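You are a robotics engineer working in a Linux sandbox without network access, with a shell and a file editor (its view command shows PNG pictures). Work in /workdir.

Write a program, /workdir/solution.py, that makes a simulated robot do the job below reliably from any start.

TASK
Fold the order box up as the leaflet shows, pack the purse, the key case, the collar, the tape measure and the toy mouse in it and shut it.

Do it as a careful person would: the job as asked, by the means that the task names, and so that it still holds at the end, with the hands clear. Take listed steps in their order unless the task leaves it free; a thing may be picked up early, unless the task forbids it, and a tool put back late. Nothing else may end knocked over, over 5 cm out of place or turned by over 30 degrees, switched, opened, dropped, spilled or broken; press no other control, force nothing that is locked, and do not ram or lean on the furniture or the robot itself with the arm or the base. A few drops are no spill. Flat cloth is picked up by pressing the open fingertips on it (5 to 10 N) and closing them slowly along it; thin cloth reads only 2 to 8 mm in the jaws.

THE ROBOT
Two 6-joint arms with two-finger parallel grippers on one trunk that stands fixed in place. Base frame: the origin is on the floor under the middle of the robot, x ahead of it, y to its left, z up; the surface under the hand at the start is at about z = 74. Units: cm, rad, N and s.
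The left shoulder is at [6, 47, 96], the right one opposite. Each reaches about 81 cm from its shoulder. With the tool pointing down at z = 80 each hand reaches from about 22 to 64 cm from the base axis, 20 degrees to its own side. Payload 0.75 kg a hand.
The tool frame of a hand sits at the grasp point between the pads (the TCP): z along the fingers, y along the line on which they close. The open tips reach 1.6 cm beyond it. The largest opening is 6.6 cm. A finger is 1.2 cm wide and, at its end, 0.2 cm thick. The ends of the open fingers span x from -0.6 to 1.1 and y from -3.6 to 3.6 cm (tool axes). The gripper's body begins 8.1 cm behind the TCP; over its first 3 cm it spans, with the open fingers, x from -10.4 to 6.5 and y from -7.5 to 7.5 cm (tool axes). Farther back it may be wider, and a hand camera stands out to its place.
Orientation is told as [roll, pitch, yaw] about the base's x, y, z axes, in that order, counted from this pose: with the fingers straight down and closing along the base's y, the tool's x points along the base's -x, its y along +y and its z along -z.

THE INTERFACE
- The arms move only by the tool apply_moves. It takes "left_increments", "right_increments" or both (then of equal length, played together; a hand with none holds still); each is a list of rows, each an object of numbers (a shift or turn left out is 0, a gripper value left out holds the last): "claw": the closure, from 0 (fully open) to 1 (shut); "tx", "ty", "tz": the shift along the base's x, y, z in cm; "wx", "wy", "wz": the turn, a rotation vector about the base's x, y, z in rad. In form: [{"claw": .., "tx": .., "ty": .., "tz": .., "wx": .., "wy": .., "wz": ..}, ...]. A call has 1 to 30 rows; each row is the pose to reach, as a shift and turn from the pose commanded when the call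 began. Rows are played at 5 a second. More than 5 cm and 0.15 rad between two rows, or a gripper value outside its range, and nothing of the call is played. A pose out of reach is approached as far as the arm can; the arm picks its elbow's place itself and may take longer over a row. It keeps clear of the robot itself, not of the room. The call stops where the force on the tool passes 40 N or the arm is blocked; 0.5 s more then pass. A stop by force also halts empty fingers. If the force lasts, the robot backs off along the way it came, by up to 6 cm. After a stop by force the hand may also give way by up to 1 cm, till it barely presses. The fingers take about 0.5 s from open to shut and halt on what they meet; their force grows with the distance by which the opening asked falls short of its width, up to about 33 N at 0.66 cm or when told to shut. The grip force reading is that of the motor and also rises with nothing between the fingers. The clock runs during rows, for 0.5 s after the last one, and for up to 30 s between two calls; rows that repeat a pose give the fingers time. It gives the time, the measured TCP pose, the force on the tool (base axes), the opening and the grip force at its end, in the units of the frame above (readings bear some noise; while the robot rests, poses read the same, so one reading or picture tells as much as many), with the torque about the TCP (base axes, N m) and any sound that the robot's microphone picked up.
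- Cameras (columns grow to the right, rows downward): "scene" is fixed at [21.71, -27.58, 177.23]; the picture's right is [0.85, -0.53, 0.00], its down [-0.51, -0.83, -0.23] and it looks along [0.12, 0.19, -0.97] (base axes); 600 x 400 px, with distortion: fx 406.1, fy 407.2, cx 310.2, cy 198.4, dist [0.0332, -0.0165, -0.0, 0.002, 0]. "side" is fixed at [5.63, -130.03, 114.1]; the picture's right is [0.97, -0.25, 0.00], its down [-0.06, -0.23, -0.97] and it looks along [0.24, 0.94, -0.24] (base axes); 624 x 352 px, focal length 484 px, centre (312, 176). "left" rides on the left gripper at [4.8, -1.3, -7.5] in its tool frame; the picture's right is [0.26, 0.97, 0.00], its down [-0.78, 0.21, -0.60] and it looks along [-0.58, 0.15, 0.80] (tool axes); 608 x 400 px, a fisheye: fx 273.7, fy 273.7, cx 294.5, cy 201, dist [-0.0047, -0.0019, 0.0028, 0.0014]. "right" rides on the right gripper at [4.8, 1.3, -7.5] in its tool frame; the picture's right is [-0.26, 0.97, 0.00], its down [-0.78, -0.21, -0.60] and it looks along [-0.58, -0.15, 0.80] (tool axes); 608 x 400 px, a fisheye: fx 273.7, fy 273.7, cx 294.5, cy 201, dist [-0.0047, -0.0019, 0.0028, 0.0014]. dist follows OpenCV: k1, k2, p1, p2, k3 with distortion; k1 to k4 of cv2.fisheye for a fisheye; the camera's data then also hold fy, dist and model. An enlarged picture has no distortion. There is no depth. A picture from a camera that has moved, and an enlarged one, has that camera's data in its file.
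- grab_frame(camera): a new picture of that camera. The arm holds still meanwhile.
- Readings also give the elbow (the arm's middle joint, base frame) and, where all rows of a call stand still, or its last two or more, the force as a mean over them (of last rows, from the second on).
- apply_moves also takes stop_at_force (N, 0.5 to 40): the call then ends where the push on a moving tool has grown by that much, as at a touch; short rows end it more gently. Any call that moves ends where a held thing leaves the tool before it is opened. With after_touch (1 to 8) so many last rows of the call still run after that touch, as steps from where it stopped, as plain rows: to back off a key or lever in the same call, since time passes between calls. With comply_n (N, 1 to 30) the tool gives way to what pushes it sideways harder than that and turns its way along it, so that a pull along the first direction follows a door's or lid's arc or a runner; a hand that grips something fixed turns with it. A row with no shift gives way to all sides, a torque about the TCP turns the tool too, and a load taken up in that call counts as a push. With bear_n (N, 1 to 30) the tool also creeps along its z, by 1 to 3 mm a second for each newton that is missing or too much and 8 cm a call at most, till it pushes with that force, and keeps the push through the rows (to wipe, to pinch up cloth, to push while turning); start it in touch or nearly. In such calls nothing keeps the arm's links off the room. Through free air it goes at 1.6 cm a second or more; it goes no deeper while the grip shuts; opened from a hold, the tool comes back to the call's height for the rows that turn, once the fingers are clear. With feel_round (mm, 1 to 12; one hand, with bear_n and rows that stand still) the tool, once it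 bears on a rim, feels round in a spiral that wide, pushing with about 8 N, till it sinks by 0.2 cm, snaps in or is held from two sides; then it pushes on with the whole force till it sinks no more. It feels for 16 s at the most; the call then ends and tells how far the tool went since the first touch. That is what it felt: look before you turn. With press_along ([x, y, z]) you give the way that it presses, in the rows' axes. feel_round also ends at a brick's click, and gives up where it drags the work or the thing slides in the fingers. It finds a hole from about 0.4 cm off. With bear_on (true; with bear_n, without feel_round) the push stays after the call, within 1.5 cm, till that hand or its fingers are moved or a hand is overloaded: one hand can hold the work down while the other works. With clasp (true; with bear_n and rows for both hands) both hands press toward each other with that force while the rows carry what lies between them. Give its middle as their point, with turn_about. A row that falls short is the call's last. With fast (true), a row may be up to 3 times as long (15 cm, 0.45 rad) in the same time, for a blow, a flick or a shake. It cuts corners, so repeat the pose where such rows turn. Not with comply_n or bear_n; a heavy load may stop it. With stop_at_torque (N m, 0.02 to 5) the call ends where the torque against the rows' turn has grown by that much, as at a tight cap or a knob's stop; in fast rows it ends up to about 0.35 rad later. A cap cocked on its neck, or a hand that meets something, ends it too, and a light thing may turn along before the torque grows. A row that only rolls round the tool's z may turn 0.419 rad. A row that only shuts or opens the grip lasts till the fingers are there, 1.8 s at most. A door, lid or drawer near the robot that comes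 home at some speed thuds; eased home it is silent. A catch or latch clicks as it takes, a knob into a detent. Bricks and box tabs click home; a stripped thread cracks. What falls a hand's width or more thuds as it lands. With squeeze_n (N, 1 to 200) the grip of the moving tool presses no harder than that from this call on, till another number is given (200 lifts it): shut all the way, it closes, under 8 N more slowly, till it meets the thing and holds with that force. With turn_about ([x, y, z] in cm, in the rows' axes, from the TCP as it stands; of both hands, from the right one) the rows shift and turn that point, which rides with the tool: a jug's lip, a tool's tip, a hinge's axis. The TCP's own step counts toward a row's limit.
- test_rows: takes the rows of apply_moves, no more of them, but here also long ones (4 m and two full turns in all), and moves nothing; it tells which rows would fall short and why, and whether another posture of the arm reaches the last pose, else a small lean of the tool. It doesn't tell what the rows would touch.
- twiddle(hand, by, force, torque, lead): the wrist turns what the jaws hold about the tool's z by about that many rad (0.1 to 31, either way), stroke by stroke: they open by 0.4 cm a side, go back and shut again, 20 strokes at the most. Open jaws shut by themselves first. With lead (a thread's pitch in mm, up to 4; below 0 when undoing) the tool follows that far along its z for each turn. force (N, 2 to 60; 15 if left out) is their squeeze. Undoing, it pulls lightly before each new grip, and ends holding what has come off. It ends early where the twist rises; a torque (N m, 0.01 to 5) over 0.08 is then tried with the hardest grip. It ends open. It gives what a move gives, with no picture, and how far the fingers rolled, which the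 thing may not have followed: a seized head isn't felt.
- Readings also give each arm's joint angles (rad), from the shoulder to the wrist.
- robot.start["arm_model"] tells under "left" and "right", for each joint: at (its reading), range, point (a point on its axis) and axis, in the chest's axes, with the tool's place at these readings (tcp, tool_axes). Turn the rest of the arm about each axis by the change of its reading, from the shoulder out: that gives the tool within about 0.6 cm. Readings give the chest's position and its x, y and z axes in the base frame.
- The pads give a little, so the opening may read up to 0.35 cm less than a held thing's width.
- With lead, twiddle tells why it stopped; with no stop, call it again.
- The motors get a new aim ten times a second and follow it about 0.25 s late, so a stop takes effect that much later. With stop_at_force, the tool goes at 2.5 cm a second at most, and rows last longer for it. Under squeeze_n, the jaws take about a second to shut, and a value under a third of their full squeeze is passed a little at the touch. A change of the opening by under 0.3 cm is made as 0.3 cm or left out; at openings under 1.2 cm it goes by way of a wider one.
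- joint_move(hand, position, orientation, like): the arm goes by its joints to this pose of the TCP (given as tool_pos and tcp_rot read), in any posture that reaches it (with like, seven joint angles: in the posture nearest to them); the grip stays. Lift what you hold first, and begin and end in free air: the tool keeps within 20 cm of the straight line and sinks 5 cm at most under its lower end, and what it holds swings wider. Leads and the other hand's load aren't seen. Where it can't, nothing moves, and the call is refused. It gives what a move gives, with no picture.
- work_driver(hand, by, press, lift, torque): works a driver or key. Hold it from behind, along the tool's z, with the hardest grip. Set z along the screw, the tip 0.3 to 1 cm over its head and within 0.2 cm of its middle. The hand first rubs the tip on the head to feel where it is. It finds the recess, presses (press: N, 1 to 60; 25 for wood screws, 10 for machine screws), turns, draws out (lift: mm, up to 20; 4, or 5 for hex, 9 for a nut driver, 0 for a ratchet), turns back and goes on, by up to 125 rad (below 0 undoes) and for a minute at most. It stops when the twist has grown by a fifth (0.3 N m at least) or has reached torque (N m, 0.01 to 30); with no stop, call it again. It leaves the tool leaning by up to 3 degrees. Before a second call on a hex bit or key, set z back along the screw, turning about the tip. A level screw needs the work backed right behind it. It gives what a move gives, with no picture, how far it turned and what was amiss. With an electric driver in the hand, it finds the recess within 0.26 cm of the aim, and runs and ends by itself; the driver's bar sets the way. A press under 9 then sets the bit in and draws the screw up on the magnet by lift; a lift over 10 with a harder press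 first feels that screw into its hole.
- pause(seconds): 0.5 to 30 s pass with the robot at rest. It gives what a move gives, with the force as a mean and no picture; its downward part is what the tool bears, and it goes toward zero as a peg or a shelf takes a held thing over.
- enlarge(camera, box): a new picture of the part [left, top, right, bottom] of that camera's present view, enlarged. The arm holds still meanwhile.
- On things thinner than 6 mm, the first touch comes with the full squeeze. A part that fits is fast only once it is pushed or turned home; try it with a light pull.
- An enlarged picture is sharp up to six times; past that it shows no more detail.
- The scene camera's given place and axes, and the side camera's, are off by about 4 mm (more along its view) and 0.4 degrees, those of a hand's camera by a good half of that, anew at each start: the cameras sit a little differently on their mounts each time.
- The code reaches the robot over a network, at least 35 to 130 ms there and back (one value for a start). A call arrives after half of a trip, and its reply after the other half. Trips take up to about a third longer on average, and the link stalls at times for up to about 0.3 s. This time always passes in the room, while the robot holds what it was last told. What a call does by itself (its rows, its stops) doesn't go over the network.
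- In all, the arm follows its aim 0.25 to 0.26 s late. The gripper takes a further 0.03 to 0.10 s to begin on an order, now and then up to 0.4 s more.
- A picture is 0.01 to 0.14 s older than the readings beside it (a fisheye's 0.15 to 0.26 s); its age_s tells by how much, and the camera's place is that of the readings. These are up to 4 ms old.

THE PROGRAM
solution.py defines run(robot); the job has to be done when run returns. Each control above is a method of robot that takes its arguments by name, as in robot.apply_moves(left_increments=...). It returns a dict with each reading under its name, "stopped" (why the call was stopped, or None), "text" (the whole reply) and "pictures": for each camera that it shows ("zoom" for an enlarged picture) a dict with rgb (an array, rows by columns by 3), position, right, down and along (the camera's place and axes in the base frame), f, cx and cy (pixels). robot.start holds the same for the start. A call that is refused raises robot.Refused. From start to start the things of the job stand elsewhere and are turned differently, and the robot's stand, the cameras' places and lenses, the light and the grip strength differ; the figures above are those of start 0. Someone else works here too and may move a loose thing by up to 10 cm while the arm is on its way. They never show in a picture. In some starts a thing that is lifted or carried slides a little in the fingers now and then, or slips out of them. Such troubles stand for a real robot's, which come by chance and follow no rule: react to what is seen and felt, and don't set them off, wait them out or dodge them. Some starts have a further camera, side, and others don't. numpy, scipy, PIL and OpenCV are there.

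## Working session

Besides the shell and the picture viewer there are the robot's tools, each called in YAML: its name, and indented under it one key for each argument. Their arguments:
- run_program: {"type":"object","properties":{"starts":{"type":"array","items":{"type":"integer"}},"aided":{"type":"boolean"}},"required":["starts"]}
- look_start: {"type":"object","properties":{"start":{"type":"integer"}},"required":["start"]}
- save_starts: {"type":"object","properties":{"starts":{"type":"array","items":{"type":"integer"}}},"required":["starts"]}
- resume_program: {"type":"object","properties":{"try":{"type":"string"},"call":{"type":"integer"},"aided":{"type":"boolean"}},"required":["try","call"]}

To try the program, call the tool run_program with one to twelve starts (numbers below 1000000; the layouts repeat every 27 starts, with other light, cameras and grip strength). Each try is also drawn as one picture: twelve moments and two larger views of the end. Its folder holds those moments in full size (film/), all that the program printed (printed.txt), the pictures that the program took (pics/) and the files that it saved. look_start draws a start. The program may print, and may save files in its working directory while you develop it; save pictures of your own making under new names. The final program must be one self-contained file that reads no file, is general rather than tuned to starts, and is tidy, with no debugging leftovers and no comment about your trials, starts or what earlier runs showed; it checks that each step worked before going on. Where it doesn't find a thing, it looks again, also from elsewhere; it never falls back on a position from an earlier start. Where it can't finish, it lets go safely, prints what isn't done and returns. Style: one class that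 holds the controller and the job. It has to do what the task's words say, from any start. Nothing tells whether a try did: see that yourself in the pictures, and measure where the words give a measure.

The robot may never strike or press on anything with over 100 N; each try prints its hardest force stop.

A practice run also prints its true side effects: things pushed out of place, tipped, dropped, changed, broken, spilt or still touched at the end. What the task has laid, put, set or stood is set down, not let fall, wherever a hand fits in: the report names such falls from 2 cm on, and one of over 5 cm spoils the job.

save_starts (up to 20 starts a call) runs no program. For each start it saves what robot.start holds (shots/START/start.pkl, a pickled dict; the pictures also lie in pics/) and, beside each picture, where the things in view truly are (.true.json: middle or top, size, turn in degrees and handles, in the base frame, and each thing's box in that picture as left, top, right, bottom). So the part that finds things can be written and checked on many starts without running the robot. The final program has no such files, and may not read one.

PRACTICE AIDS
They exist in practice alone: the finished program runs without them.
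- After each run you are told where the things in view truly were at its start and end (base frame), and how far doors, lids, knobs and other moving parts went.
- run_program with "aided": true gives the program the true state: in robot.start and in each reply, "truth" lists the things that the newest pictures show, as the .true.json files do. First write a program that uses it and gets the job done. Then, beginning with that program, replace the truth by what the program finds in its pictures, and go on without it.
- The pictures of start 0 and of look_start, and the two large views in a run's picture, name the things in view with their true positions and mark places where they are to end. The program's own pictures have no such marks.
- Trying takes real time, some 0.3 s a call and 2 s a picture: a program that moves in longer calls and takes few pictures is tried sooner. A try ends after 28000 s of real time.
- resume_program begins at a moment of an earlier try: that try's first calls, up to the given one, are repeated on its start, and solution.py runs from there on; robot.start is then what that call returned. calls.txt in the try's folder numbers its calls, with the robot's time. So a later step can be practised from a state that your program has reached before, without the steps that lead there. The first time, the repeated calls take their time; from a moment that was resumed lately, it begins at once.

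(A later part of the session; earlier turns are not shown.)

```bash
cd /workdir; cat src/25_goods.py src/40_job.py src/90_tail.py
```

```text
    # ---------------------------------------------------------------- the goods

    def off_box(self):
        """How far each point of the plan is from the box."""
        mask = self.silhouette([(corners[:, 1::-1] - [-75, 10]) * 2 for corners in self.panels()], plan(2).shape)
        return ndimage.distance_transform_edt(1 - mask) / 2

    def map_table(self):
        """Notes how high things stand about the table, and finds the goods; the hands are parked."""
        cam, grid = self.overhead(), plan(2)
        self.balance(cam)
        tint, light = self.tints(cam, grid)
        share = np.clip((tint - WOOD) @ (MAT - WOOD) / ((MAT - WOOD) ** 2).sum(), 0, 1)
        foreign = np.linalg.norm(tint - WOOD - share[..., None] * (MAT - WOOD), axis=-1) > .12
        spotted = contrast(tint, light, 11) > .09
        bare = self.off_box() > 1.3
        bulky = ndimage.binary_opening(foreign & bare, np.ones((12, 12)))
        leaflets = ndimage.binary_opening(ndimage.median_filter(foreign, 7) & bare & (grid[..., 0] > 52), np.ones((17, 5)))
        self.heights = np.maximum(4.2 * bulky, np.minimum(27, np.maximum.accumulate(leaflets, 0).cumsum(0)))
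        self.heights[grid[..., 0] < 18] = 12
        self.leaflet = grid[leaflets & (np.abs(grid[..., 1] + 17) < 25), 0].min(initial=99)
        self.find(*GOODS)
        for x, y, _ in self.goods.values():
            bare &= np.linalg.norm(grid - [x, y], axis=-1) > 3.8
        self.heights = np.maximum(self.heights, 2.5 * ndimage.binary_opening((foreign | spotted) & bare, np.ones((2, 2))))

    @staticmethod
    def read_plan(values, points):
        return ndimage.map_coordinates(values, np.moveaxis((points[..., :2] - [10, -75]) * 2, -1, 0),
                                       order=1, mode='nearest')

    def relief(self, name):
        """The heights over the plan of all but this good."""
        grid, heights = plan(2), self.heights.copy()
        for other, (x, y, yaw) in self.goods.items():
            if other != name:
                heights = np.maximum(heights, 2 * (self.outside(other, grid - [x, y], yaw) < .1))
        if self.standing:
            u, v, _ = np.moveaxis(self.local(np.insert(grid, 2, 0, -1)), -1, 0)
            walls = np.abs(np.maximum(np.abs(u) - 9.1, np.abs(v) - 8.2)) < .3
            heights = np.maximum(heights, np.where((np.abs(u) < 9.4) & (-30 < v) & (v < -8.4), -.7 * v - 2, 5.6 * walls))
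        return heights

    @staticmethod
    def outside(name, offsets, yaw):
        """How far these offsets from a good's middle lie outside its outline."""
        good, offsets = GOODS[name], offsets + 1e-6
        share = np.linalg.norm(offsets @ turn(yaw * UP)[:2, :2] / good.size * 2, ord=good.squareness, axis=-1)
        return np.linalg.norm(offsets, axis=-1) * (1 - 1 / share)

    def spot(self, cam, name, middle, reach):
        """Seeks a good by colour and outline in a picture, that far round a point of the plan; True if it was found."""
        def match(values, pattern):
            return cv2.matchTemplate(values.astype(np.float32), pattern.astype(np.float32), cv2.TM_CCORR)

        def directions(values):
            """The slope's angle, doubled, and its square."""
            dx, dy = np.gradient(values, 1 / scale, axis=(0, 1))
            return np.dstack([(dx * dx - dy * dy).sum(-1), 2 * (dx * dy).sum(-1)]), (dx * dx + dy * dy).sum(-1, keepdims=True)

        good, scale = GOODS[name], 4 if reach > 15 else 8
        grid = plan(scale, np.subtract(middle, reach + 4), np.add(middle, reach + 4))
        tint, light = self.tints(cam, grid, 1.)
        alike = (np.clip(3.5 * (1 - np.linalg.norm(tint - good.colour, axis=-1) / good.spread), 0, 1)
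                 * (good.light[0] < light) * (light < good.light[1]))
        edges, strength = directions(cv2.GaussianBlur(np.dstack([tint, .3 * np.log(light)]), (0, 0), .1 * scale))
        edges /= np.maximum(strength, .01)
        ears = np.clip((tint - [.11, -.1]) / .07, 0, 1).prod(-1) * (light > .5) * (name == 'toy mouse')
        ears -= ndimage.grey_opening(ears, int(1.3 * scale))
        offsets, best = plan(scale, (-4, -4), (4.01, 4.01)), (.46, None)
        for yaw in np.radians(np.arange(0, 180 if good.size[0] > good.size[1] else 1, 24 / scale)):
            off = self.outside(name, offsets, yaw)
            inside, rim = (off < 0) & (off > (-.9 if name == 'collar' else -9)), np.abs(off[..., None]) < .15
            score = (match(np.maximum(alike, ears), inside / inside.sum())
                     * match(edges, np.divide(*directions(off[..., None]), where=rim, out=np.zeros_like(offsets)) / rim.sum()))
            if name == 'toy mouse' and reach > 5:       # its pink ears tell it from shadows and other grey things
                score -= np.maximum(0, .3 - 2 * match(ears, inside) / scale ** 2)
            if score.max() > best[0]:
                best = score.max(), np.r_[grid[4 * scale:-4 * scale, 4 * scale:-4 * scale].reshape(-1, 2)[score.argmax()], yaw]
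        self.score = best[0]  #D
        if best[1] is not None:
            self.goods[name] = best[1]
        return best[1] is not None

    def find(self, *names):
        """Finds goods anywhere on the table: from above, and failing that with the left hand's camera."""
        def pictures():
            for x, y, radius in ((34, 12, 20), (58, 12, 20), (46, -10, 22), (46, 32, 22), (46, 0, 45)):
                yield self.overhead(np.array([x, y, self.table]), radius)
            for x, y in ((58, 18), (44, 8), (36, 22), (48, 34), (48, -2), (34, -5)):
                point = np.array([x, y, self.table + 15])
                self.fly('left', point, self.leaning('left', point, 25), OPEN, rest=2)
                yield self.snap('left')

        for cam in pictures():
            names = [name for name in names if not self.spot(cam, name, (47, 5), 36)]
            if not names:
                return
        raise Trouble(f'the {" and the ".join(names)} is not to be seen')

    def approach(self, hands, name, point, closings, height=.9, like=None):
        """The best way for a hand to be round a good at a point: clear of other things and within reach.

        closings are (direction, the good's width that way, cost); like is a lean to keep near to.
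        """
        heights, ways = ndimage.maximum_filter(self.relief(name), 3), []
        for (yaw, width, cost), lean, tilt, flip in itertools.product(
                closings, (0, 8, -8, 16, -16, 23, -23, 29, -29, 34, -34, 39, -39, -44), (0, 7, -7, 14, -14), (0, np.pi)):
            tool = turn((yaw + flip - np.pi / 2) * UP) @ turn([np.radians(tilt), 0, 0]) @ turn([0, np.radians(lean), 0]) @ HOME
            opening = min(OPEN, width + (2 if like is None else 1))
            low = .3 + .6 * abs(tool[2, 0]) + width / 2 * abs(tool[2, 1])
            tip = np.r_[point[:2], self.table + height] + tool[:, 2] * (.9 - low) / -tool[2, 2]
            hull = tip + (np.r_[FINGERS + np.sign(FINGERS) * [0, opening / 2, 0], BODY] - TIP) @ tool.T
            room = self.read_plan(heights, hull)
            clash = np.max(np.where(room > .5, room + .6, 0) + self.table - hull[:, 2], initial=0)
            clash += np.max(self.table + 2.2 - hull[len(FINGERS):, 2], initial=0)
            cost += abs(lean) + 3 * abs(tilt) + 25 * clash + (0 if like is None else 1.2 * abs(lean - like))
            for hand in hands:
                swing = np.linalg.norm(rotvec(tool @ self.arms[hand].goal[1].T))
                ways.append(SimpleNamespace(hand=hand, tip=tip, tool=tool, yaw=yaw, width=width, opening=opening, lean=lean,
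                                            clash=clash, cost=cost + 2 * swing + 40 * (hand == 'right')))
        for way in sorted(ways, key=lambda way: way.cost):
            postures = (self.posture(way.hand, way.tip - way.tool @ TIP - way.tool[:, 2] * back, way.tool) for back in (0, 8))
            if all(q is not None and q[2] > .42 and abs(q[5]) < 2.8 for q in postures):
                return way
        raise Trouble(f'no hand reaches the {name} at {np.round(point[:2])}')

    def pick(self, name):
        """Takes hold of a good, looking at it once more from close above; gives the way it is held."""
        was, (length, width) = self.goods[name], GOODS[name].size
        across = was[2] + np.pi / 2
        closings = {'purse': [(across, width, 0), (was[2], length, 8)],
                    'key case': [(across, width, 0), (was[2], length, 45)],
                    'toy mouse': [(across + off, width + 2 * off ** 2, 250 * off ** 2) for off in (0, .2, -.2, .45, -.45)]}
        way = self.approach(HANDS, name, was, closings.get(name, [(yaw, width, 0) for yaw in np.arange(12) * np.pi / 12]))
        self.fly(way.hand, way.tip - 8.5 * way.tool[:, 2], way.tool, OPEN, rest=2)
        cam = self.snap(way.hand)
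        seen = self.spot(cam, name, was[:2], 5)
        shift, swing = np.r_[self.goods[name][:2] - was[:2], 0], np.sin(self.goods[name][2] - was[2])
        steep = np.linalg.norm(cam.position[:2] - was[:2]) < .55 * (cam.position[2] - self.table)
        print('  pick', name, way.hand, 'lean', way.lean, 'w', round(way.width, 1), 'clash', round(way.clash, 1), 'shift', shift[:2], round(swing * 57), 'score', round(self.score, 2), 'steep' * int(steep))  #D
        if not seen or np.linalg.norm(shift) > (1 if steep else 1.8) or abs(swing) > (.3 if steep else .5):
            raise Trouble(f'the {name} has moved')
        way.tip = way.tip + shift * steep       # a slanting view is less exact than that from overhead
        self.move(way.hand, (way.tip - 3 * way.tool[:, 2], None, way.opening), step=2)
        self.move(way.hand, way.tip, step=.8, rest=1)
        self.watch(name, way, 'down')  #D
        way.width, expected = self.grip(way.hand, 0, 8 if name == 'toy mouse' else 14, 2), way.width
        print('  width', way.width)  #D
        if not min(expected, width) - .7 < way.width < expected + .8:
            raise Trouble(f'the {name} is not in the fingers')
        return way

    def set_down(self, name, held, point, closings):
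        """Carries a held good to a point, no higher than need be, and sets it down."""
        hand, heights = held.hand, ndimage.maximum_filter(self.relief(name), 17)
        way = self.approach([hand], name, point, [(yaw, held.width, 0) for yaw in closings], like=held.lean)
        pitch = abs(np.sin(np.radians(way.lean - held.lean)))
        track = np.array([pose[0] for pose in self.flight(hand, way.tip, way.tool, step=1)])
        lift = (min(6.5, max(2, self.read_plan(heights, track).max())) + 1 + 2.5 * pitch) * UP
        way.tip = way.tip + (.05 + pitch) * UP
        print('  put', name, np.round(point[:2], 1), 'lean', way.lean, 'clash', round(way.clash, 1), 'lift', lift[2].round(1))  #D
        self.carrying = True
        self.move(hand, held.tip + lift, step=1.2)
        self.play({hand: self.flight(hand, way.tip + lift, way.tool, step=2.5)})
        self.move(hand, way.tip + 1.2 * UP, step=1.5)
        self.move(hand, (way.tip, None, None, -1.5 * UP), step=.5, rest=1)
        self.carrying = False
        self.goods[name][:2] = point[:2]
        self.grip(hand, min(OPEN, held.width + 1.1), 200, 2)
        self.move(hand, (way.tip - 3 * way.tool[:, 2], None, None, FREE), way.tip - 6 * way.tool[:, 2],
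                  (way.tip - 9 * way.tool[:, 2], None, OPEN))

    def free_spot(self, name, hand):
        """A clear place for a good beside the work, or as near to that as the hand reaches."""
        grid = plan(2)
        x, y = np.moveaxis(grid, -1, 0)
        room = ndimage.distance_transform_edt(self.relief(name) < .5) / 2
        far = np.linalg.norm(grid - self.arms[hand].point[1, :2], axis=-1)
        cost = (20 * np.maximum(0, GOODS[name].size[0] / 2 + 1.3 - room) + 1.5 * np.maximum(0, 5.5 - room)
                + 5 * np.maximum(0, np.interp(x, *WORK) + 2.5 - y) + .2 * np.linalg.norm(grid - [46, 18], axis=-1)
                + .5 * np.maximum(0, far - 58) + np.maximum(0, 11 - ndimage.distance_transform_edt(self.heights < 5) / 2))
        if hand == 'left':
            cost += 30 * (self.off_box() < 3.5)
        cost[(far > 64) | (far < 30) | (x < 31)] = np.inf
        return grid[np.unravel_index(cost.argmin(), cost.shape)]

    def lies_right(self, name, in_box):
        """Looks for a good and for the box; True if it lies in the box, or else out of the way of the folding."""
        self.park(*HANDS)
        if in_box:
            self.look()
        was = self.goods[name][:2]
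        if not self.spot(self.overhead(np.r_[was, self.table], 13), name, was, 10):
            self.find(name)
            self.park(*HANDS)
        x, y, yaw = self.goods[name]
        print('  see', name, self.goods[name][:2] - was, round(self.score, 2))  #D
        if not in_box:
            return y > np.interp(x, *WORK) and self.read_plan(self.off_box(), np.array([[x, y]])) > 2.6
        rim = plan(4, (-3, -3), (3, 3))
        u, v, _ = self.local(np.insert(rim[self.outside(name, rim, yaw) < 0] + [x, y], 2, 0, -1)).T
        return np.abs(u).max() < 8.2 and -8.2 < v.min() and v.max() < 7.2

    def bring(self, name, into_box):
        """Sees to it that a good lies in the box, or else out of the way of the folding."""
        fallen = False
        for _ in range(10):
            if self.lies_right(name, into_box) and not fallen:
                return
            fallen = False
            try:
                held = self.pick(name)
                if into_box and held.hand == 'left' and held.width < 5.2:
                    across = self.box[2] + (0 if name == 'toy mouse' else np.pi / 2)
                    self.set_down(name, held, self.at(*GOODS[name].slot), [across])
                else:
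                    self.set_down(name, held, self.free_spot(name, held.hand), np.radians(range(0, 180, 20)))
            except Trouble as trouble:
                fallen = self.carrying
                self.recover(trouble)
        raise Trouble(f'the {name} is not {"in the box" if into_box else "out of the way"}')

    # ---------------------------------------------------------------- the job

    def attempt(self, action, names, expected, settings, slack=0):
        """Does an action that gives a picture; then finds the box afresh, and how these panels stand."""
        try:
            cam = action()
        except Trouble as trouble:
            self.recover(trouble)
            cam = self.overhead(self.at(0, -7), 30)
        self.folds.update(zip(names, expected))
        self.look()
        self.judge(cam, names, settings, slack)
        return self.folds[names[0]]

    def bend(self, name, action, expected, least, angles, slack=0):
        """Repeats an action till the panel stands at so many degrees at least."""
        for _ in range(9):
            if self.attempt(action, [name], [expected], [[angle] for angle in angles], slack) >= least:
                return
        raise Trouble(f'the {name} does not fold')

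    def place(self, x, y, degrees=0., within=.7):
        """Slides the box till it lies at a place."""
        place = np.array([x, y, np.radians(degrees)])
        for attempt in range(5):
            if np.abs((self.box - place) * [1, 1, 22]).max() < within + .2 * attempt:
                return
            self.park(*HANDS)
            self.shift_blank(place + (place - self.box) * [0, 0, .35])      # it turns less than the fingers
            self.box = place
            self.look()
        raise Trouble('the box does not slide to its place')

    def prepare(self):
        for hand in HANDS:
            self.synchronise(hand)
        self.park(*HANDS)
        for hand in HANDS:
            self.survey(hand)
        for hand in HANDS:
            self.sound(hand)
        self.calibrate()
        self.look()
        self.map_table()

    def clear_room(self):
        for name in sorted(GOODS, key=lambda name: -self.goods[name][1]):
            self.bring(name, into_box=False)
        self.look()

    def start_crease(self, name):
        def action():
            self.place(*place)
            return self.crack(*how, next(bites))

        near, far, bites = min(45., self.leaflet - 16.5), min(40.5, self.leaflet - 17.2), itertools.cycle((10, 8, 13))
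        place, *how = {'inner wall': ((36.7, -15.3, 7), (-2.2, 19.69), (0, 1), 5.39, (1, 0), 1, 39, .72),
                       'near wall': ((near, -13), (-14.53, -4), (-1, 0), 5.43, (0, -1), -1, 33, .8),
                       'near wing': ((near, -13, 0, 1.6), (-13.45, -23), (-1, 0), 4.65, (0, -1), -1, 31, 1.1),
                       'far wall': ((far, -13), (14.53, -5), (1, 0), 5.43, (0, -1), -1, 31, .8),
                       'far wing': ((far, -13, 0, 1.6), (13.45, -23), (1, 0), 4.65, (0, -1), -1, 30, 1.1),
                       'flap': ((far, -8.2), (0, -34.7), (0, -1), 4.6, (1, 0), 1, 30, 1.1)}[name]
        self.bend(name, action, 12, 7, range(0, 31), slack=3)

    def start_creases(self):
        for name in ('inner wall', 'near wall', 'near wing', 'far wall', 'far wing', 'flap'):
            self.start_crease(name)

    def stand(self, name, hold, expected, least, *how, **options):
        def action():
            if next(tries) and self.folds[name] < 20:       # the fingertip has not got under its edge
                self.folds[name] = 0
                self.start_crease(name)
                self.place(x, y)
            self.hold('left', *hold)
            return self.fold_over(name, *how, **options)

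        (x, y, _), tries = self.box, itertools.count()
        self.bend(name, action, expected, least, range(0, 120))

    def raise_sides(self):
        self.place(min(40.5, self.leaflet - 17.2), -8.2)
        self.stand('near wall', (5, 28, 4, 18), 89, 80, (-9.1, -2), (-1, 0), (0, -1), 5.43, 150, 18, lean=6, tilt=8, slide=4)
        self.stand('far wall', (5, 28, 4, 18), 90, 80, (9.1, -3), (1, 0), (0, -1), 5.43, 145, 18, lean=16, slide=2)

    def turn_ear(self, name, hand, lean):
        def action():
            self.hold(*(('left', 5, 28, 4, 18) if hand == 'right' else ('right', -3.6, 35, 0, 18)))
            return self.fold_ear(name, hand, lean)

        self.folds[name] = -28
        self.bend(name, action, 88, 70, range(-60, 120, 2))

    def turn_ears(self):
        self.turn_ear('far back ear', 'right', 18)
        self.turn_ear('near back ear', 'right', 18)
        self.turn_ear('near front ear', 'left', 20)
        self.turn_ear('far front ear', 'left', 30)

    def lock_front(self):
        def action():
            self.hold('right', -3.6, 35, 0, 18)
            if self.folds['front wall'] < 30:
                self.raise_front()
            self.roll_front() if self.folds['front wall'] < 80 else self.straddle_front()
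            return self.seat_front()

        locked, self.clicks = (90, 88, 92), 0
        for _ in range(5):
            standing = self.attempt(action, ('front wall', 'wall top', 'inner wall'), locked,
                                    [(0, 0, 11), (48, 0, 13), (50, 52, 61), locked]) > 80
            print('  clicks',self.clicks)  #D
            if standing and self.clicks >= 2:
                self.standing = True
                return
        raise Trouble('the front wall does not lock')

    def ready_lid(self):
        self.place(38.8, 4.8)
        hold = (-15.5, 35, 5, 21)
        self.stand('near wing', hold, 95, 86, (-8.8, -24), (-1, 0), (0, -1), 4.65, 161, 5, lean=16)
        self.stand('far wing', hold, 97, 86, (8.8, -24), (1, 0), (0, -1), 4.65, 160, 5, lean=16)
        self.stand('flap', hold, 65, 45, (2, -30.1), (0, -1), (1, 0), 4.6, 118, 3, lean=5, tilt=20)
        self.park(*HANDS)

    def raise_back(self):
        def lift():
            self.hold('left', -1, 28, 4.5, 18)
            return self.lift_lid()

        def push():
            self.hold('left', -1, 28, 4.5, 18)
            return self.raise_lid()

        self.bend('back wall', lift, 18, 10, range(0, 60))
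        self.bend('back wall', push, 34, 24, range(0, 70))

    def pack(self):
        for name in [*GOODS, *GOODS]:       # the second round finds them all in place
            self.bring(name, into_box=True)

    def close(self):
        names, covered = ('back wall', 'lid', 'flap'), False
        for _ in range(4):
            try:
                self.press_lid() if covered else self.shut()
            except Trouble as trouble:
                self.recover(trouble)
            self.park(*HANDS)
            cam = self.overhead(self.at(0, -7), 30)
            covered = not any(self.spot(cam, name, self.goods[name][:2], 6) for name in ('tape measure', 'purse'))
            self.folds.update(zip(names, (90, 90, 90)))
            if not covered:
                self.judge(cam, names, [(wall, lid, 70) for wall in range(24, 67, 6) for lid in range(6, 49, 6)])
            self.look()
            if covered and self.lid_is_down():
                return
        raise Trouble('the lid does not shut')

    def work(self):
        steps = [('measure the arms', self.prepare), ('make room', self.clear_room), ('start the creases', self.start_creases),
                 ('raise the sides', self.raise_sides), ('turn the ears in', self.turn_ears),
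                 ('lock the front wall', self.lock_front), ('fold the wings and the flap', self.ready_lid),
                 ('raise the back', self.raise_back), ('pack the goods', self.pack), ('shut the lid', self.close)]
        for done, (_, step) in enumerate(steps):
            try:
                step()
            except (Trouble, self.robot.Refused) as trouble:
                print(f'Stopped, as {trouble}. Still to do: {", ".join(what for what, _ in steps[done:])}.')
                with contextlib.suppress(Trouble, self.robot.Refused):
                    self.let_go()
                return
        print('The box is folded, packed and shut.')


def run(robot):
    BoxJob(robot).work()
```

```bash
cd /workdir; cat src/30_fold.py
```

```text
    # ---------------------------------------------------------------- folding

    def stance(self, side, toward, tilt=0., lean=0., skew=0., bulge=1):
        """Tool axes for a pair of fingers, and which of them stands on the given side (box axes).

        tilt lowers that finger, lean lays the hand over toward the second direction, skew turns it
        about the upright; the hand's bulge points that way too (1) or the other way (-1).
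        """
        tilt, lean, skew = np.radians([tilt, lean, skew])
        side, toward = self.along(*side), self.along(*toward)
        out, over = side * np.cos(skew) + toward * np.sin(skew), toward * np.cos(skew) - side * np.sin(skew)
        back = (UP * np.cos(tilt) + out * np.sin(tilt)) * np.cos(lean) + over * np.sin(lean)
        tool = axes(-back, out * np.cos(tilt) - UP * np.sin(tilt))
        return (tool, 1) if tool[:, 0] @ toward * bulge < 0 else (tool * [-1, -1, 1], -1)

    def leaning(self, hand, point, lean):
        """Tool axes of a hand that leans toward its shoulder, its bulge on the upper side."""
        home = unit((self.arms[hand].point[1] - point) * [1, 1, 0])
        tool = axes(-UP * np.cos(np.radians(lean)) - home * np.sin(np.radians(lean)), np.cross(UP, home))
        return tool if tool[:, 0] @ home > 0 else tool * [-1, -1, 1]

    def shift_blank(self, place):
        """Slides the blank to a place, a fingertip of each hand pressing on it."""
        front = 1.5 if self.standing else 11 if self.folds['inner wall'] else 16.5
        spots = {hand: (np.clip(32 - self.at(0, v)[0], 0, 6), v) for hand, v in zip(HANDS, (front, -18))}
        tools = {hand: self.leaning(hand, self.at(*spots[hand]), 25 if hand == 'left' else 10) for hand in HANDS}
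        self.play({hand: self.flight(hand, self.at(*spots[hand], 7), tools[hand], 0) for hand in HANDS})
        self.play({hand: self.line(hand, [self.at(*spots[hand], 1.2)], step=2.5) for hand in HANDS})
        self.play({hand: self.line(hand, [(self.at(*spots[hand], .3), None, None, -9 * UP)], step=.4) for hand in HANDS})
        travel = {hand: self.at(*spots[hand], 0, place) - self.at(*spots[hand]) for hand in HANDS}
        count = int(max(map(np.linalg.norm, travel.values())) / .8) + 1
        between = [self.box + (place - self.box) * share for share in np.arange(1, count + 1) / count]
        self.play({hand: [self.line(hand, [(self.at(*spots[hand], .3, box), None, None, 4 * unit(travel[hand]) - 9 * UP)],
                                    step=99)[-1] for box in between] for hand in HANDS}, rest=1)
        self.play({hand: self.line(hand, [(self.at(*spots[hand], height, place), None, None, FREE) for height in (.8, 8)])
                   for hand in HANDS})

    def touch_down(self, hand, point, newtons, finger=0):
        """Sets a fingertip on a surface near this point and presses so hard; gives the point of touch."""
        self.move(hand, point + .9 * UP, finger=finger, step=3)
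        self.move(hand, point + .1 * UP, (point, None, None, -newtons * UP), finger=finger, step=.45)
        return np.r_[point[:2], self.tip(hand, finger)[2]]

    def insist(self, hand, point, direction, finger=0, most=22):
        """Pushes harder along a direction till the fingertip has come as far as this point."""
        push = max(self.arms[hand].push @ direction, 0)
        for _ in range(5):
            short = (point - self.tip(hand, finger)) @ direction
            if short < .12 or push >= most:
                break
            push = min(push + 2 + 7 * short, most)
            self.move(hand, (point, None, None, push * direction), finger=finger, rest=1)

    def hold(self, hand, v, lean, opening, newtons):
        """Presses the base panel on the table, leaning toward the hand's own side."""
        if self.holder == hand:
            return
        self.park(*HANDS)
        tool, _ = self.stance((1, 0), (0, 1 if hand == 'left' else -1), lean=lean)
        spot = self.at(0, v, CARD + .1 + .6 * np.sin(np.radians(lean)))
        self.fly(hand, spot + 8.5 * tool[:, 2] / tool[2, 2], tool, opening)
        self.touch_down(hand, spot, newtons)
        self.holder = hand

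    def crack(self, edge, side, width, toward, bulge, roll, span, bite, hand='right'):
        """Starts a flat panel's crease and gives a picture of it.

        One fingertip pins the card behind the crease, the other bites on the cut edge, and the hand rolls
        over the first.  A short first stroke leaves the edge a little off the table for a better bite.
        """
        def tool(tilt):
            return self.stance(side, toward, tilt, 0, 0, bulge)[0]

        def roll_to(*tilts, opening=None, rest=0):
            arm.opening = self.width(hand)
            pivot = np.r_[self.tip(hand, -outer)[:2], spot[2] + CARD]
            self.move(hand, *((pivot, tool(tilt), opening, press) for tilt in tilts), finger=-outer, step=9, rest=rest)
            log.append(self.width(hand))  #D

        def twist():
            return np.cross(out, UP) @ self.reply[hand + '_torque']

        arm, out, outer = self.arms[hand], self.along(*side), self.stance(side, toward, 0, 0, 0, bulge)[1]
        spot, press = self.at(*edge, .1) + .4 * out, -22 * UP - 2 * out
        self.fly(hand, spot + 6 * UP - out, tool(3.4), min(OPEN, width + span), outer)
        self.touch_down(hand, spot, 13, outer)
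        self.move(hand, (spot - .6 * out, None, None, -14 * UP - 4 * out), finger=outer, step=.3)
        log = [self.tip(hand, outer)[2] - self.table]  #D
        spot, level = self.tip(hand, outer) + .15 * UP, 2.4
        self.move(hand, (spot, None, None, press), (spot, tool(2.9)), finger=outer)
        press = press - np.clip(24 - np.linalg.norm(self.reply[hand + '_ft_force']), 0, 8) * UP     # friction takes its share
        self.move(hand, (spot, None, None, press), (spot, tool(level)), finger=outer)
        first = twist()
        twists = [first]  #D
        while level > -.5 and twist() > max(first - .4, -.35):      # till the inner fingertip takes the load
            level -= .3
            self.move(hand, (spot, tool(level)), finger=outer)
            twists.append(twist())  #D
        log += [level, -press[2], self.width(hand)]  #D
        self.grip(hand, width - .1, 8)
        roll_to(level - .8, level - 1.6)
        roll_to(level - 1.6, opening=min(OPEN, self.width(hand) + .45), rest=3)
        roll_to(level - .7, level + .2)
        self.grip(hand, width - .3, bite)
        log.append(self.width(hand))  #D
        roll_to(*(level - np.array([.5, 1.2, 2, 3, 4])))
        roll_to(*np.linspace(-4.5, -13, 7))
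        roll_to(*np.linspace(-15, -roll, 9), rest=6)
        print('  crack', bite, np.round(log, 2), 'g', self.reply[hand + '_grip_force'], 'F', np.linalg.norm(self.reply[hand + '_ft_force']).round(), np.round(twists, 1))  #D
        pivot = self.tip(hand, -outer)
        self.move(hand, (pivot, None, min(OPEN, arm.opening + .5), FREE), (pivot + .8 * UP, None, OPEN),
                  pivot + 7 * UP - 6 * out, finger=-outer)
        self.grip(hand, OPEN, 200)
        return self.snap(hand)

    def fold_over(self, name, hinge, side, toward, width, angle, dwell, lean, tilt=3., slide=0., hand='right'):
        """Hooks a started panel by its edge and lays it over, so that it stays standing; gives a picture of it."""
        def ray(degrees):
            return out * np.cos(np.radians(degrees)) + UP * np.sin(np.radians(degrees))

        tool, finger = self.stance(side, toward, tilt, lean)
        hinge, out, over = self.at(*hinge, .1 + .6 * np.sin(np.radians(lean))), self.along(*side), self.along(*toward)
        now, reach = self.folds[name], width - 1.2
        below = hinge + width * ray(now) - min(1.5, width * ray(now)[2] - .1) * UP
        self.fly(hand, np.r_[(below + 1.2 * out)[:2], hinge[2] + 8], tool, OPEN, finger)
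        self.move(hand, below + 1.2 * out + 1.4 * UP, finger=finger, step=3)
        self.move(hand, below + 1.2 * out, below + .2 * out, below - .6 * out + .4 * UP,
                  *(hinge + width * ray(degrees) - .8 * out - 1.2 * UP for degrees in (30, 45, 60) if degrees > now + 12),
                  *[(hinge + reach * ray(80) + slide * over, None, 2.5)] * int(now < 60),
                  *((hinge + reach * ray(degrees) + slide * over, None, 2.5) for degrees in np.linspace(100, angle, 3)),
                  finger=finger, step=.9)
        self.insist(hand, hinge + reach * ray(angle) + slide * over, ray(angle + 90), finger)
        d=self.tip(hand,finger)-hinge; print('  tip angle',round(np.degrees(np.arctan2(d[2],d@out))),'r',round(np.hypot(d[2],d@out),1),'push',np.linalg.norm(self.arms[hand].push).round())  #D
        self.see('  over', hinge, half=9)  #D
        self.wait(dwell)
        self.move(hand, *((hinge + radius * ray(degrees) + slide * over, None, None, FREE)
                          for radius, degrees in ((reach, angle - 25), (reach, .62 * angle), (width + 1.5, .6 * angle))),
                  (hinge + 12 * UP + slide * over, None, OPEN), finger=finger, step=1.2, rest=2)
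        return self.snap(hand)

    def fold_ear(self, name, hand, lean):
        """Sweeps an ear round with the outer fingertip, low down, then squeezes it toward its wall; gives a picture."""
        def spot(beyond, inside):
            return self.at((9.1 - inside) * su, (8.25 + beyond) * sv, 1.7)

        def arc(radius, degrees):
            return spot(radius * np.cos(np.radians(degrees)), radius * np.sin(np.radians(degrees)))

        su, sv, now = 1 if 'far' in name else -1, 1 if 'front' in name else -1, round(self.folds[name])
        tilted, outer = self.stance((su, 0), (0, sv), 4, lean)
        tool = self.stance((su, 0), (0, sv), 0, lean)[0]
        self.fly(hand, arc(5.2, now - 30) + 7 * UP, tilted, OPEN, outer)
        self.move(hand, arc(5.2, now - 30), finger=outer)
        self.move(hand, *(arc(4.5, degrees) for degrees in np.linspace(now, 100, 6)),
                  (spot(-.6, 2.5), tool, 2.), spot(1.1, 2.5), finger=outer, step=.9)
        self.move(hand, (spot(1.1, -1.8), None, 6.3), (spot(-1.5, -1.5), None, 5.8), (spot(-2.5, -.3), None, 3.8),
                  (spot(-3.4, 0), None, 2.2), finger=outer, step=.9)
        self.see('  squeezed', spot(0, 0), half=9)  #D
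        self.wait(3)
        self.move(hand, (spot(-2.5, -.2), None, 3.8), (spot(-1.5, -.4), None, 4.8), (spot(1.5, -1), None, 5.4),
                  spot(2.5, -1), spot(4, -1) + 6 * UP, (spot(5, -.5) + 10 * UP, None, OPEN), finger=outer, step=1.2, rest=2)
        return self.snap(hand)

    def raise_front(self, hand='left'):
        """Hooks the inner wall's edge and lifts the front wall against the ears, which sets its crease."""
        def arc(radius, degrees):
            return self.at(0, 8.45 + radius * np.cos(np.radians(degrees)), radius * np.sin(np.radians(degrees)))

        tool, outer = self.stance((0, 1), (-1, 0), 30, 0, 0, -1)
        self.fly(hand, self.at(0, 20.6, 7), tool, OPEN, outer)
        self.move(hand, self.at(0, 20.6, 1.5), finger=outer, step=3)
        self.move(hand, self.at(0, 20.6, .4), self.at(0, 18.2, .5), arc(9.7, 15),
                  *(arc(9.6, degrees) for degrees in (30, 45, 60, 75, 90, 102)), finger=outer, step=.9)
        self.see('  up', self.at(0, 8, 4), half=11)  #D
        self.wait(2)
        self.move(hand, arc(9.6, 75), arc(10.5, 55), arc(14, 48), finger=outer, step=2)
        self.see('  free', self.at(0, 10, 4), half=11)  #D

    def astride(self, v, z, tilt, opening, newtons=0.):
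        """A stop for the inner one of two fingers on either side of the front wall."""
        return self.at(0, v, z), self.stance((0, 1), (-1, 0), tilt, 14, 0, -1)[0], opening, -newtons * UP

    def roll_front(self, hand='left'):
        """Rolls the inner wall over the ears with one finger while the other backs the wall."""
        stop, inner = self.astride, -self.stance((0, 1), (-1, 0), 0, 0, 0, -1)[1]
        self.fly(hand, *stop(17.5, 8, 12, 5.4)[:3], inner)
        self.move(hand, self.at(0, 14, 8), self.at(0, 10.5, 9.2), stop(6.4, 9.7, 12, 5.6), stop(4.9, 8.7, 12, 5.6),
                  stop(4, 7.2, 11, 5.6), finger=inner, step=.9)
        self.move(hand, stop(3.8, 5.6, 10, 5.2), stop(4.2, 4.2, 6, 4.5), stop(5, 2.6, 3, 3.7, 4), stop(6, 1.5, 0, 2.6, 4),
                  stop(6.2, .5, 0, 2.4, 8), finger=inner, step=.5, rest=1)
        self.see('  low', self.at(0, 8, 4), half=11); self.show(hand,'  ',inner)  #D
        # The tabs have to ride over the base, so the finger pushes at the very foot and lifts a little.
        self.move(hand, stop(6.2, .5, 0, 2.4), stop(7, .65, 0, 1.55), stop(7.9, .9, 0, .6), finger=inner, step=.3, rest=2)

    def straddle_front(self, hand='left'):
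        """Comes down over the rolled front wall with a finger on either side."""
        stop, inner = self.astride, -self.stance((0, 1), (-1, 0), 0, 0, 0, -1)[1]
        self.fly(hand, *stop(5.5, 9, 0, 4.8)[:3], inner)
        self.move(hand, stop(5.5, 1.8, 0, 4.8), stop(7.9, 1.6, 0, .6), finger=inner, step=.9, rest=2)

    def seat_front(self, hand='left'):
        """Pinches the wall, wipes the tabs down into their slots with a light grip and presses them home."""
        self.grip(hand, 0, 200)
        self.see('  pinched', self.at(0, 8, 4), half=11); self.show(hand)  #D
        self.grip(hand, 0, 6)
        self.move(hand, (self.tip(hand) - .4 * UP, None, None, -18 * UP), step=.2, rest=3)
        self.see('  wiped', self.at(0, 8, 4), half=11); self.show(hand)  #D
        self.grip(hand, 3, 200)
        self.move(hand, (self.at(0, 8.2, 1), None, None, FREE), self.at(0, 8.2, 8))
        top, tool = self.at(0, 8.2, 5.5), self.stance((1, 0), (0, 1), lean=5)[0]
        self.fly(hand, top + 2.5 * UP, tool, 0)
        self.touch_down(hand, top, 20)
        self.see('  seated', self.at(0, 8, 4), half=11)  #D
        self.move(hand, (top + UP, None, None, FREE), (top + 7 * UP, None, OPEN), rest=2)
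        return self.snap(hand)

    def swung(self, degrees, length=1., height=0.):
        """A length along a panel that has swung up from the back by so many degrees, and a height over it."""
        c, s = np.cos(np.radians(degrees)), np.sin(np.radians(degrees))
        return self.along(0, height * s - length * c, length * s + height * c)

    def lift_lid(self, hand='right'):
        """Lifts the lid by its near wing, which swivels between the pads; the pull bends the back wall's crease."""
        def stop(degrees, length=14.8, height=3., opening=None, pull=0.):
            normal = self.along(-1, 0) + self.swung(degrees, 0, .22)
            fingers = self.swung(.2 * degrees, 0, -1)
            tool = axes(fingers - unit(normal) * (fingers @ unit(normal)), normal)
            return hinge + self.swung(degrees, length, height), tool, opening, self.swung(degrees, pull, .6 * pull)

        hinge = self.at(-8.15, -8.45)
        self.fly(hand, *stop(0, height=9, opening=5)[:3])
        self.move(hand, stop(0))
        self.grip(hand, 0, 12, 2)
        self.move(hand, *(stop(degrees, pull=3.5) for degrees in range(8, 65, 8)))
        self.see('  lifted', self.at(0, -18, 6), half=18, both=1); self.show(hand)  #D
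        self.wait(3)
        self.move(hand, *(stop(degrees) for degrees in (54, 44, 34, 26)), rest=1)
        self.see('  lowered', self.at(0, -18, 6), half=18, both=1); self.show(hand)  #D
        self.move(hand, stop(26, opening=4), stop(32, 15, 10, 4), step=2.5)
        self.grip(hand, OPEN, 200)
        return self.snap(hand)

    def push_lid(self, wall, lid, length, lean, push=0.):
        """A stop for the closed fingers on the lid's outside, at these angles of the back wall and the lid."""
        point = self.at(0, -8.45) + self.swung(wall, 5.55) + self.swung(wall + lid, length, -.45)
        return point, self.stance((1, 0), (0, -1), lean=lean)[0], 0, self.swung(wall + lid, 0, push)

    def raise_lid(self, hand='right'):
        """Goes under the lid and pushes the back wall upright."""
        self.fly(hand, self.at(0, -33, 14), self.stance((1, 0), (0, -1), lean=45)[0], 0)
        self.move(hand, self.at(0, -32, 3), self.at(0, -26.3, 3), step=2.5)
        self.see('  under', self.at(0, -18, 6), half=18, both=1)  #D
        self.move(hand, *(self.push_lid(wall, lid, 13 + wall / 100, 45) for wall, lid in
                          ((20, 0), (35, 2), (50, 4), (65, 6), (80, 8), (92, 12))), step=2)
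        self.see('  up', self.at(0, -10, 10), half=18, both=1)  #D
        self.wait(8)
        self.move(hand, self.push_lid(75, 5, 14, 45), self.push_lid(50, 0, 16, 45), (self.at(0, -31, 18), None, OPEN), step=2.5, rest=2)
        return self.snap(hand)

    def shut(self):
        """The right hand swings the lid over and spans its crease; the left one tucks the flap in and presses the lid home."""
        def tool(tilt):
            return self.stance((0, -1), (-1, 0), tilt, 5, 0, -1)[0]

        def span(lid, push, gap=0.):
            foot, start, ray = self.at(0, -8.65 - gap, 4.1), hinge + self.swung(90 + lid, 0, -.15), self.swung(90 + lid)
            ahead = (start - foot) @ ray
            point = start + ray * (np.sqrt(ahead ** 2 + OPEN ** 2 - (start - foot) @ (start - foot)) - ahead)
            return point, tool(np.degrees(np.arcsin((point - foot)[2] / OPEN))), OPEN, self.swung(90 + lid, 0, push)

        def flap(lid, bend, off=.25, push=0.):
            point = hinge + self.swung(90 + lid, 16.1) + self.swung(90 + lid + bend, 2.3, -off)
            return point, tool(-40), 0, self.swung(90 + lid + bend, 0, push)

        P = self.at(0, 0, 6)  #D
        hinge, top, front = self.at(0, -8.45, 5.55), self.at(0, 8.1, 5.9), -self.stance((0, -1), (-1, 0), 0, 0, 0, -1)[1]
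        self.park(*HANDS)
        self.fly('left', top + 4 * UP, self.stance((1, 0), (0, 1), lean=40)[0], 0)
        self.touch_down('left', top, 12)
        self.fly('right', self.at(0, -33, 16), tool(45), 0)
        self.move('right', self.at(0, -30, 5), step=3)
        self.move('right', *(self.push_lid(wall, lid, 13 + wall / 100, 45)[0] for wall, lid in
                             ((25, 0), (35, 2), (50, 4), (65, 6), (80, 8), (91, 12))), finger=front, step=1.6)
        self.see('  up', P, half=14)  #D
        self.move('right', (self.push_lid(90, 18, 11, 45)[0], None, OPEN), self.push_lid(90, 25, 7, 45)[0], finger=front, step=1)
        self.see('  slid', P, half=14)  #D
        self.move('right', span(38, 3, 1.6), span(53, 3), finger=front, step=.5)
        self.see('  spanned', P, half=14)  #D
        self.move('left', (top + self.along(0, .4, .6), None, None, FREE), self.at(0, 14, 11), step=2.5)
        self.fly('left', self.at(0, 13, 13), tool(-40), 0)
        self.move('right', span(60, 3), span(66, 3), finger=front, step=.4)
        self.see('  left off', P, half=14); self.show('right','',front)  #D
        self.move('left', flap(66, 62, 1.5), flap(66, 72), step=1)
        for lid, bend in ((67, 88), (69, 102), (74, 104), (80, 100)):
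            self.play({'left': self.line('left', [flap(lid, bend, push=3)], step=.4),
                       'right': self.line('right', [span(lid, 3)], front, step=.12)}, rest=1)
            self.see(f'  tuck {lid} {bend}', P, half=11); self.show('left'); self.show('right','',front)  #D
        self.move('left', (self.at(0, 9, 7.5), None, None, FREE), self.at(0, 9, 10), (self.at(0, 6.5, 9.5), tool(-25)))
        self.see('  in', P, half=11)  #D
        self.play({'left': self.line('left', [self.at(0, 6.5, 6), (self.at(0, 6.5, 5.6), None, None, -2 * UP)], step=.4),
                   'right': self.line('right', [span(85, 2)], front, step=.1)})
        self.insist('left', self.at(0, 6.5, 5.6), -UP, most=10)
        self.see('  pressed', P, half=11, both=1); self.show('left')  #D
        self.wait(10)
        self.move('right', (self.aim('right') + self.along(0, -1, 1), None, None, FREE), self.at(0, -11, 15), step=1.5)
        self.see('  right off', P, half=11, both=1)  #D
        self.move('left', (self.at(0, 6.5, 6.5), None, None, FREE), self.at(0, 9, 14), step=1)

    def press_lid(self, hand='left'):
        """Presses a lid home that stands ajar."""
        self.fly(hand, self.at(0, 5, 13), self.stance((1, 0), (0, 1), lean=20)[0], 0)
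        self.move(hand, self.at(0, 6.5, 8), self.at(0, 6.5, 6), (self.at(0, 6.5, 5.6), None, None, -2 * UP), step=.4)
        self.insist(hand, self.at(0, 6.5, 5.6), -UP, most=10)
        self.wait(15)
        self.move(hand, (self.at(0, 6.5, 6.5), None, None, FREE), self.at(0, 9, 14), step=1)

    def lid_is_down(self, hand='left'):
        """Looks at the front: the bright lid has to begin right at the top of the duller wall."""
        self.fly(hand, self.at(0, 17, 12), self.stance((1, 0), (0, 1), lean=25, bulge=-1)[0], OPEN, rest=2)
        cam, grid = self.snap(hand), plan(2.5, (-4, 2.4), (4.1, 10.1))
        self.park(hand)
        light = np.percentile(sample(cam.image, project(cam, self.at(grid[..., 0], grid[..., 1], 5.7)))[..., 1], 75, axis=0)
        bright = light > .75 * light.max()
        edge = grid[0, bright, 1].max()
        print('  lid', (100 * light / self.white[hand][1]).round().astype(int), edge)  #D
        return light.max() > .6 * self.white[hand][1] and 7.4 < edge < 9.9 and bright[grid[0, :, 1] < edge].all()
```

```bash
cd /workdir; ls runs | tail -15; cat dev/x7.py dev/devbase.py; ls dev
```

```text
087_start8
088_start5
089_start5
090_start1
090_start10
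090_start12
090_start14
090_start17
090_start18
090_start22
090_start23
090_start5
090_start6
090_start7
090_start9
import contextlib
def run(robot):
    with open('log.txt','w',buffering=1) as f, contextlib.redirect_stdout(f):
        j=fresh(robot); j.cheat=0
        stages(j)

import pickle
np.set_printoptions(precision=2, suppress=True, linewidth=170)
class Counting:
    """robot proxy that counts calls and keeps the truth"""
    def __init__(s, robot, n=0, truth=None):
        s._r=robot; s.n=n; s.truth=truth or {}; s.start=robot.start; s.Refused=robot.Refused; s._note(robot.start)
    def _note(s,r):
        for t in r.get('truth',[]): s.truth[t['name']]=dict(t,n=s.n)
    def __getattr__(s,k):
        f=getattr(s._r,k)
        def call(**kw):
            r=f(**kw); s.n+=1; s._note(r)
            if k=='apply_moves':
                odd=[l for l in r['text'].split('\n') if l and not l.startswith(('left_','right_','chest','time','stops so far','left joints','right joints'))]
                if odd: print('NOTE',s.n,odd)
            return r
        return call
class Dev(BoxJob):
    carrying=False
    def save(s,tag):
        st={k:v for k,v in vars(s).items() if k not in('robot','reply')}
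        pickle.dump((st,s.robot.n,s.robot.truth),open(f'st_{tag}.pkl','wb')); print('SAVED',tag,'call',s.robot.n,'t',s.reply['time'])
    @classmethod
    def load(c,robot,run,tag):
        st,n,truth=pickle.load(open(f'/workdir/runs/{run}/st_{tag}.pkl','rb'))
        s=c.__new__(c); s.__dict__.update(st); s.robot=Counting(robot,n,truth); s.reply=robot.start
        for h,a in s.arms.items():
            if not hasattr(a,'last'): s.settle(h)
            if not hasattr(a,'lost'): a.lost=False
            if not hasattr(a,'parked'): a.parked=False
        for k,v in dict(folds=dict.fromkeys(PANELS,0.),holder=None,standing=False,leaflet=60.).items(): s.__dict__.setdefault(k,v)
        return s
    def tf(s):
        return ' '.join(''.join(w[0] for w in k[10:].split()).upper()+str(round(v['now']))+('?' if v.get('n',0)<s.robot.n-1 else '') for k,v in sorted(s.robot.truth.items(),key=lambda kv:kv[0].split()[-1]) if 'now' in v and abs(v['now'])>1.5 and (not getattr(s,'only',0) or any(w in k for w in s.only)))
    def see(s,tag='',P=None,cam='side',half=16,both=0):
        if both:
            s.overhead(s.at(0,-8,5),22)
        c=s.__dict__.get('side') if cam=='side' else None
        P=s.at(0,0,2) if P is None else P
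        if c is None: s.overhead(P,half)
        else:
            size=np.array(c.image.shape[1::-1],float); h=size*min(.5,c.fx*half/np.linalg.norm(P-c.position)/size[1])
            m=np.clip(project(c,P),h,size-h); s.robot.enlarge(camera='side',box=np.r_[m-h,m+h].round().astype(int).tolist())
        t=s.robot.truth.get('order box',{})
        print(tag,t.get('centre'),round(t.get('yaw',0)%360-180),t.get('tilt'),s.tf(),s.wall())
    def wall(s):
        T=s.robot.truth; l=T.get('order box lid')
        if not l or l.get('n',0)<s.robot.n-1: return ''
        d=(np.array(l['centre'])-T['order box']['centre'])@turn(np.radians(T['order box']['yaw']-180)*UP); B=np.radians(l['now'])
        return 'A%.0f'%np.degrees(np.arctan2(d[2],-d[1]-8.45)-np.arctan2(8.05*np.sin(B),5.55+8.05*np.cos(B)))
    def true_pose(s):
        if getattr(s,'dry',0): return
        s.overhead(s.at(0,-10),28); T=s.robot.truth; c=np.array(T['order box']['centre'][:2]); d=c-T['order box lid']['centre'][:2] if abs(T['order box back wall']['now'])<3 else None
        yaw=np.radians(T['order box']['yaw']%360-180) if d is None else np.arctan2(-d[0],d[1]); b=s.box; s.box=np.r_[c,yaw]; print('true pose',s.box*[1,1,57.3],'off',(s.box-b)*[1,1,57.3],s.tf())
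    def peek(s,h,tag,edge,outer):
        if getattr(s,'dry',0) or not getattr(s,'verbose',0): return
        s.overhead(s.at(*edge),9); o,i=s.local(s.tip(h,outer)),s.local(s.tip(h,-outer)); k=int(abs(edge[1])>15 and abs(edge[0])<9)
        n={(1,0):['left side'],(-1,0):['right side'],(1,1):['left lid wing'],(-1,1):['right lid wing']}[(np.sign(edge[0]),int(edge[1]<-15))] if not k else ['wall top','inner wall'] if edge[1]>0 else ['lid flap']
        print(f'  {tag:6s}',[s.robot.truth['order box '+m]['now'] for m in n],f'O {o[k]:.2f} {o[2]:.2f} I {i[k]:.2f} {i[2]:.2f} w {s.reply[h+"_grip_width"]:.2f} g {s.reply[h+"_grip_force"]:.1f} F {np.linalg.norm(s.reply[h+"_ft_force"]):.0f}')
    def show(s,h,tag='',finger=0):
        print(tag,h[0],'tip',s.local(s.tip(h,finger)),'err',s.local(s.tip(h,finger))-s.local(s.aim(h,finger)),'F',np.array(s.reply[h+'_ft_force']),'w',s.reply[h+'_grip_width'],s.reply.get(h+'_grip_force'))
def fresh(robot):
    j=Dev(Counting(robot))
    if 'side' in robot.start['pictures']: j.side=j.camera(robot.start['pictures']['side'])
    return j
SHORT={'inner wall':'inner wall','wall top':'wall top','front wall':'front wall','back wall':'back wall','lid':'lid','flap':'lid flap'}
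for _a,_b in (('far','left'),('near','right')): SHORT.update({_a+' wall':_b+' side',_a+' front ear':_b+' front ear',_a+' back ear':_b+' back ear',_a+' wing':_b+' lid wing'})
def _look(s):
    BoxJob.look(s); T=s.robot.truth; t=T.get('order box')
    s.__dict__.setdefault('looks',0); s.looks+=1
    if not t: print('look',s.robot.n,s.box*[1,1,57.3],s.quality[:2],{k:round(v) for k,v in s.seen.items() if abs(v)>2}); return
    e=s.box[:2]-t['centre'][:2]; s.__dict__.setdefault('gauge',e)
    ab=lambda k:''.join(w[0] for w in k.split()).upper()+('g' if 'wing' in k else '')
    out=[]
    for k,n in SHORT.items():
        v=T.get('order box '+n,{}); now=v.get('now',0)
        if (abs(now)>2 or s.folds[k]) and not (s.__dict__.setdefault('told',{}).get(k,(99,))[0]-now)**2<4: out.append(f"{ab(k)}{now:.0f}{'?' if v.get('n',0)<s.robot.n else ''}/{s.seen[k]:.0f}"); s.told[k]=(now,)
    print(f'look {s.robot.n} t{s.reply["time"]:.0f}',s.box*[1,1,57.3],'err',e-s.gauge,f'{(np.degrees(s.box[2])-t["yaw"])%360-180:.1f} q{s.quality[1]}/{s.quality[0]}',*out)
Dev.look=_look
_see=Dev.see; Dev.see=lambda s,*a,**k:_see(s,*a,**k) if getattr(s,'verbose',0) else None
_show=Dev.show; Dev.show=lambda s,*a,**k:_show(s,*a,**k) if getattr(s,'verbose',0) else None
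STAGES=('prepare','clear_room','start_creases','raise_sides','turn_ears','lock_front','ready_lid','raise_back','pack','close')
def stages(j,first='prepare',last='close'):
    for k in STAGES[STAGES.index(first):STAGES.index(last)+1]:
        print('==',k)
        try: getattr(j,k)()
        except Trouble as e: print('FAILED',k,e); return
        j.save(k)
def _snap(s,hand):
    c=BoxJob.snap(s,hand); c.truth={k:s.robot.truth['order box '+n]['now'] for k,n in SHORT.items() if s.robot.truth.get('order box '+n,{}).get('n')==s.robot.n}; return c
Dev.snap=_snap
def _judge(s,cam,names,settings,slack=0):
    before=dict(s.folds); BoxJob.judge(s,cam,names,settings,slack); tr=getattr(cam,'truth',{})
    s.__dict__.setdefault('judged',0); s.judged+=1
    c=SimpleNamespace(**{**vars(cam),'image':cam.image.round().astype(np.uint8)})
    pickle.dump((c,s.box,s.table,before,names,list(settings),s.white),open(f'jd_{s.judged:02d}.pkl','wb'))
    print('JUDGE',s.judged,names[0],'est',[s.folds[k] for k in names],'true',[tr.get(k) for k in names])
    if getattr(s,'cheat',0) and any(k in tr for k in names):
        s.folds.update(zip(names,min(settings,key=lambda x:sum(abs(a-tr[k]) for a,k in zip(x,names) if k in tr))))
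    s.save(f'j{s.judged}')
Dev.judge=_judge; Dev.merge=0; Dev.clicks=0
def _watch(s,name,way,tag):
    if not getattr(s,'verbose',0): return
    s.wait(.6); s.snap(way.hand); s.see(tag,way.tip,half=5); t=s.robot.truth[name]
    print('   ',tag,'true',t['centre'],t.get('yaw'),'est',s.goods[name],'tip',s.tip(way.hand),'aim',way.tip,'w',s.width(way.hand))
Dev.watch=_watch
blank.png
col.py
devbase.py
dry.py
dry2.py
dry3.py
e1.py
e10.py
e11.py
e12.py
e13.py
e14.py
e15.py
e16.py
e17.py
e18.py
e19.py
e2.py
e20.py
e21.py
e22.py
e23.py
e24.py
e25.py
e26.py
e27.py
e28.py
e29.py
e3.py
e4.py
e5.py
e6.py
e7.py
e8.py
e9.py
final.sh
fit0.py
fit1.py
fit2.py
kin.py
kin2.py
kinc.py
lay.py
lib.py
lib0.py
lib1.py
m0.png
m1.png
m2.png
mk.sh
mont.py
mouse_set.pkl
set74.py
src_074
src_086
src_087
src_090
util.py
v.png
x1.py
x2.py
x3.py
x4.py
x5.py
x6.py
x7.py
x8.py
x9.py
```

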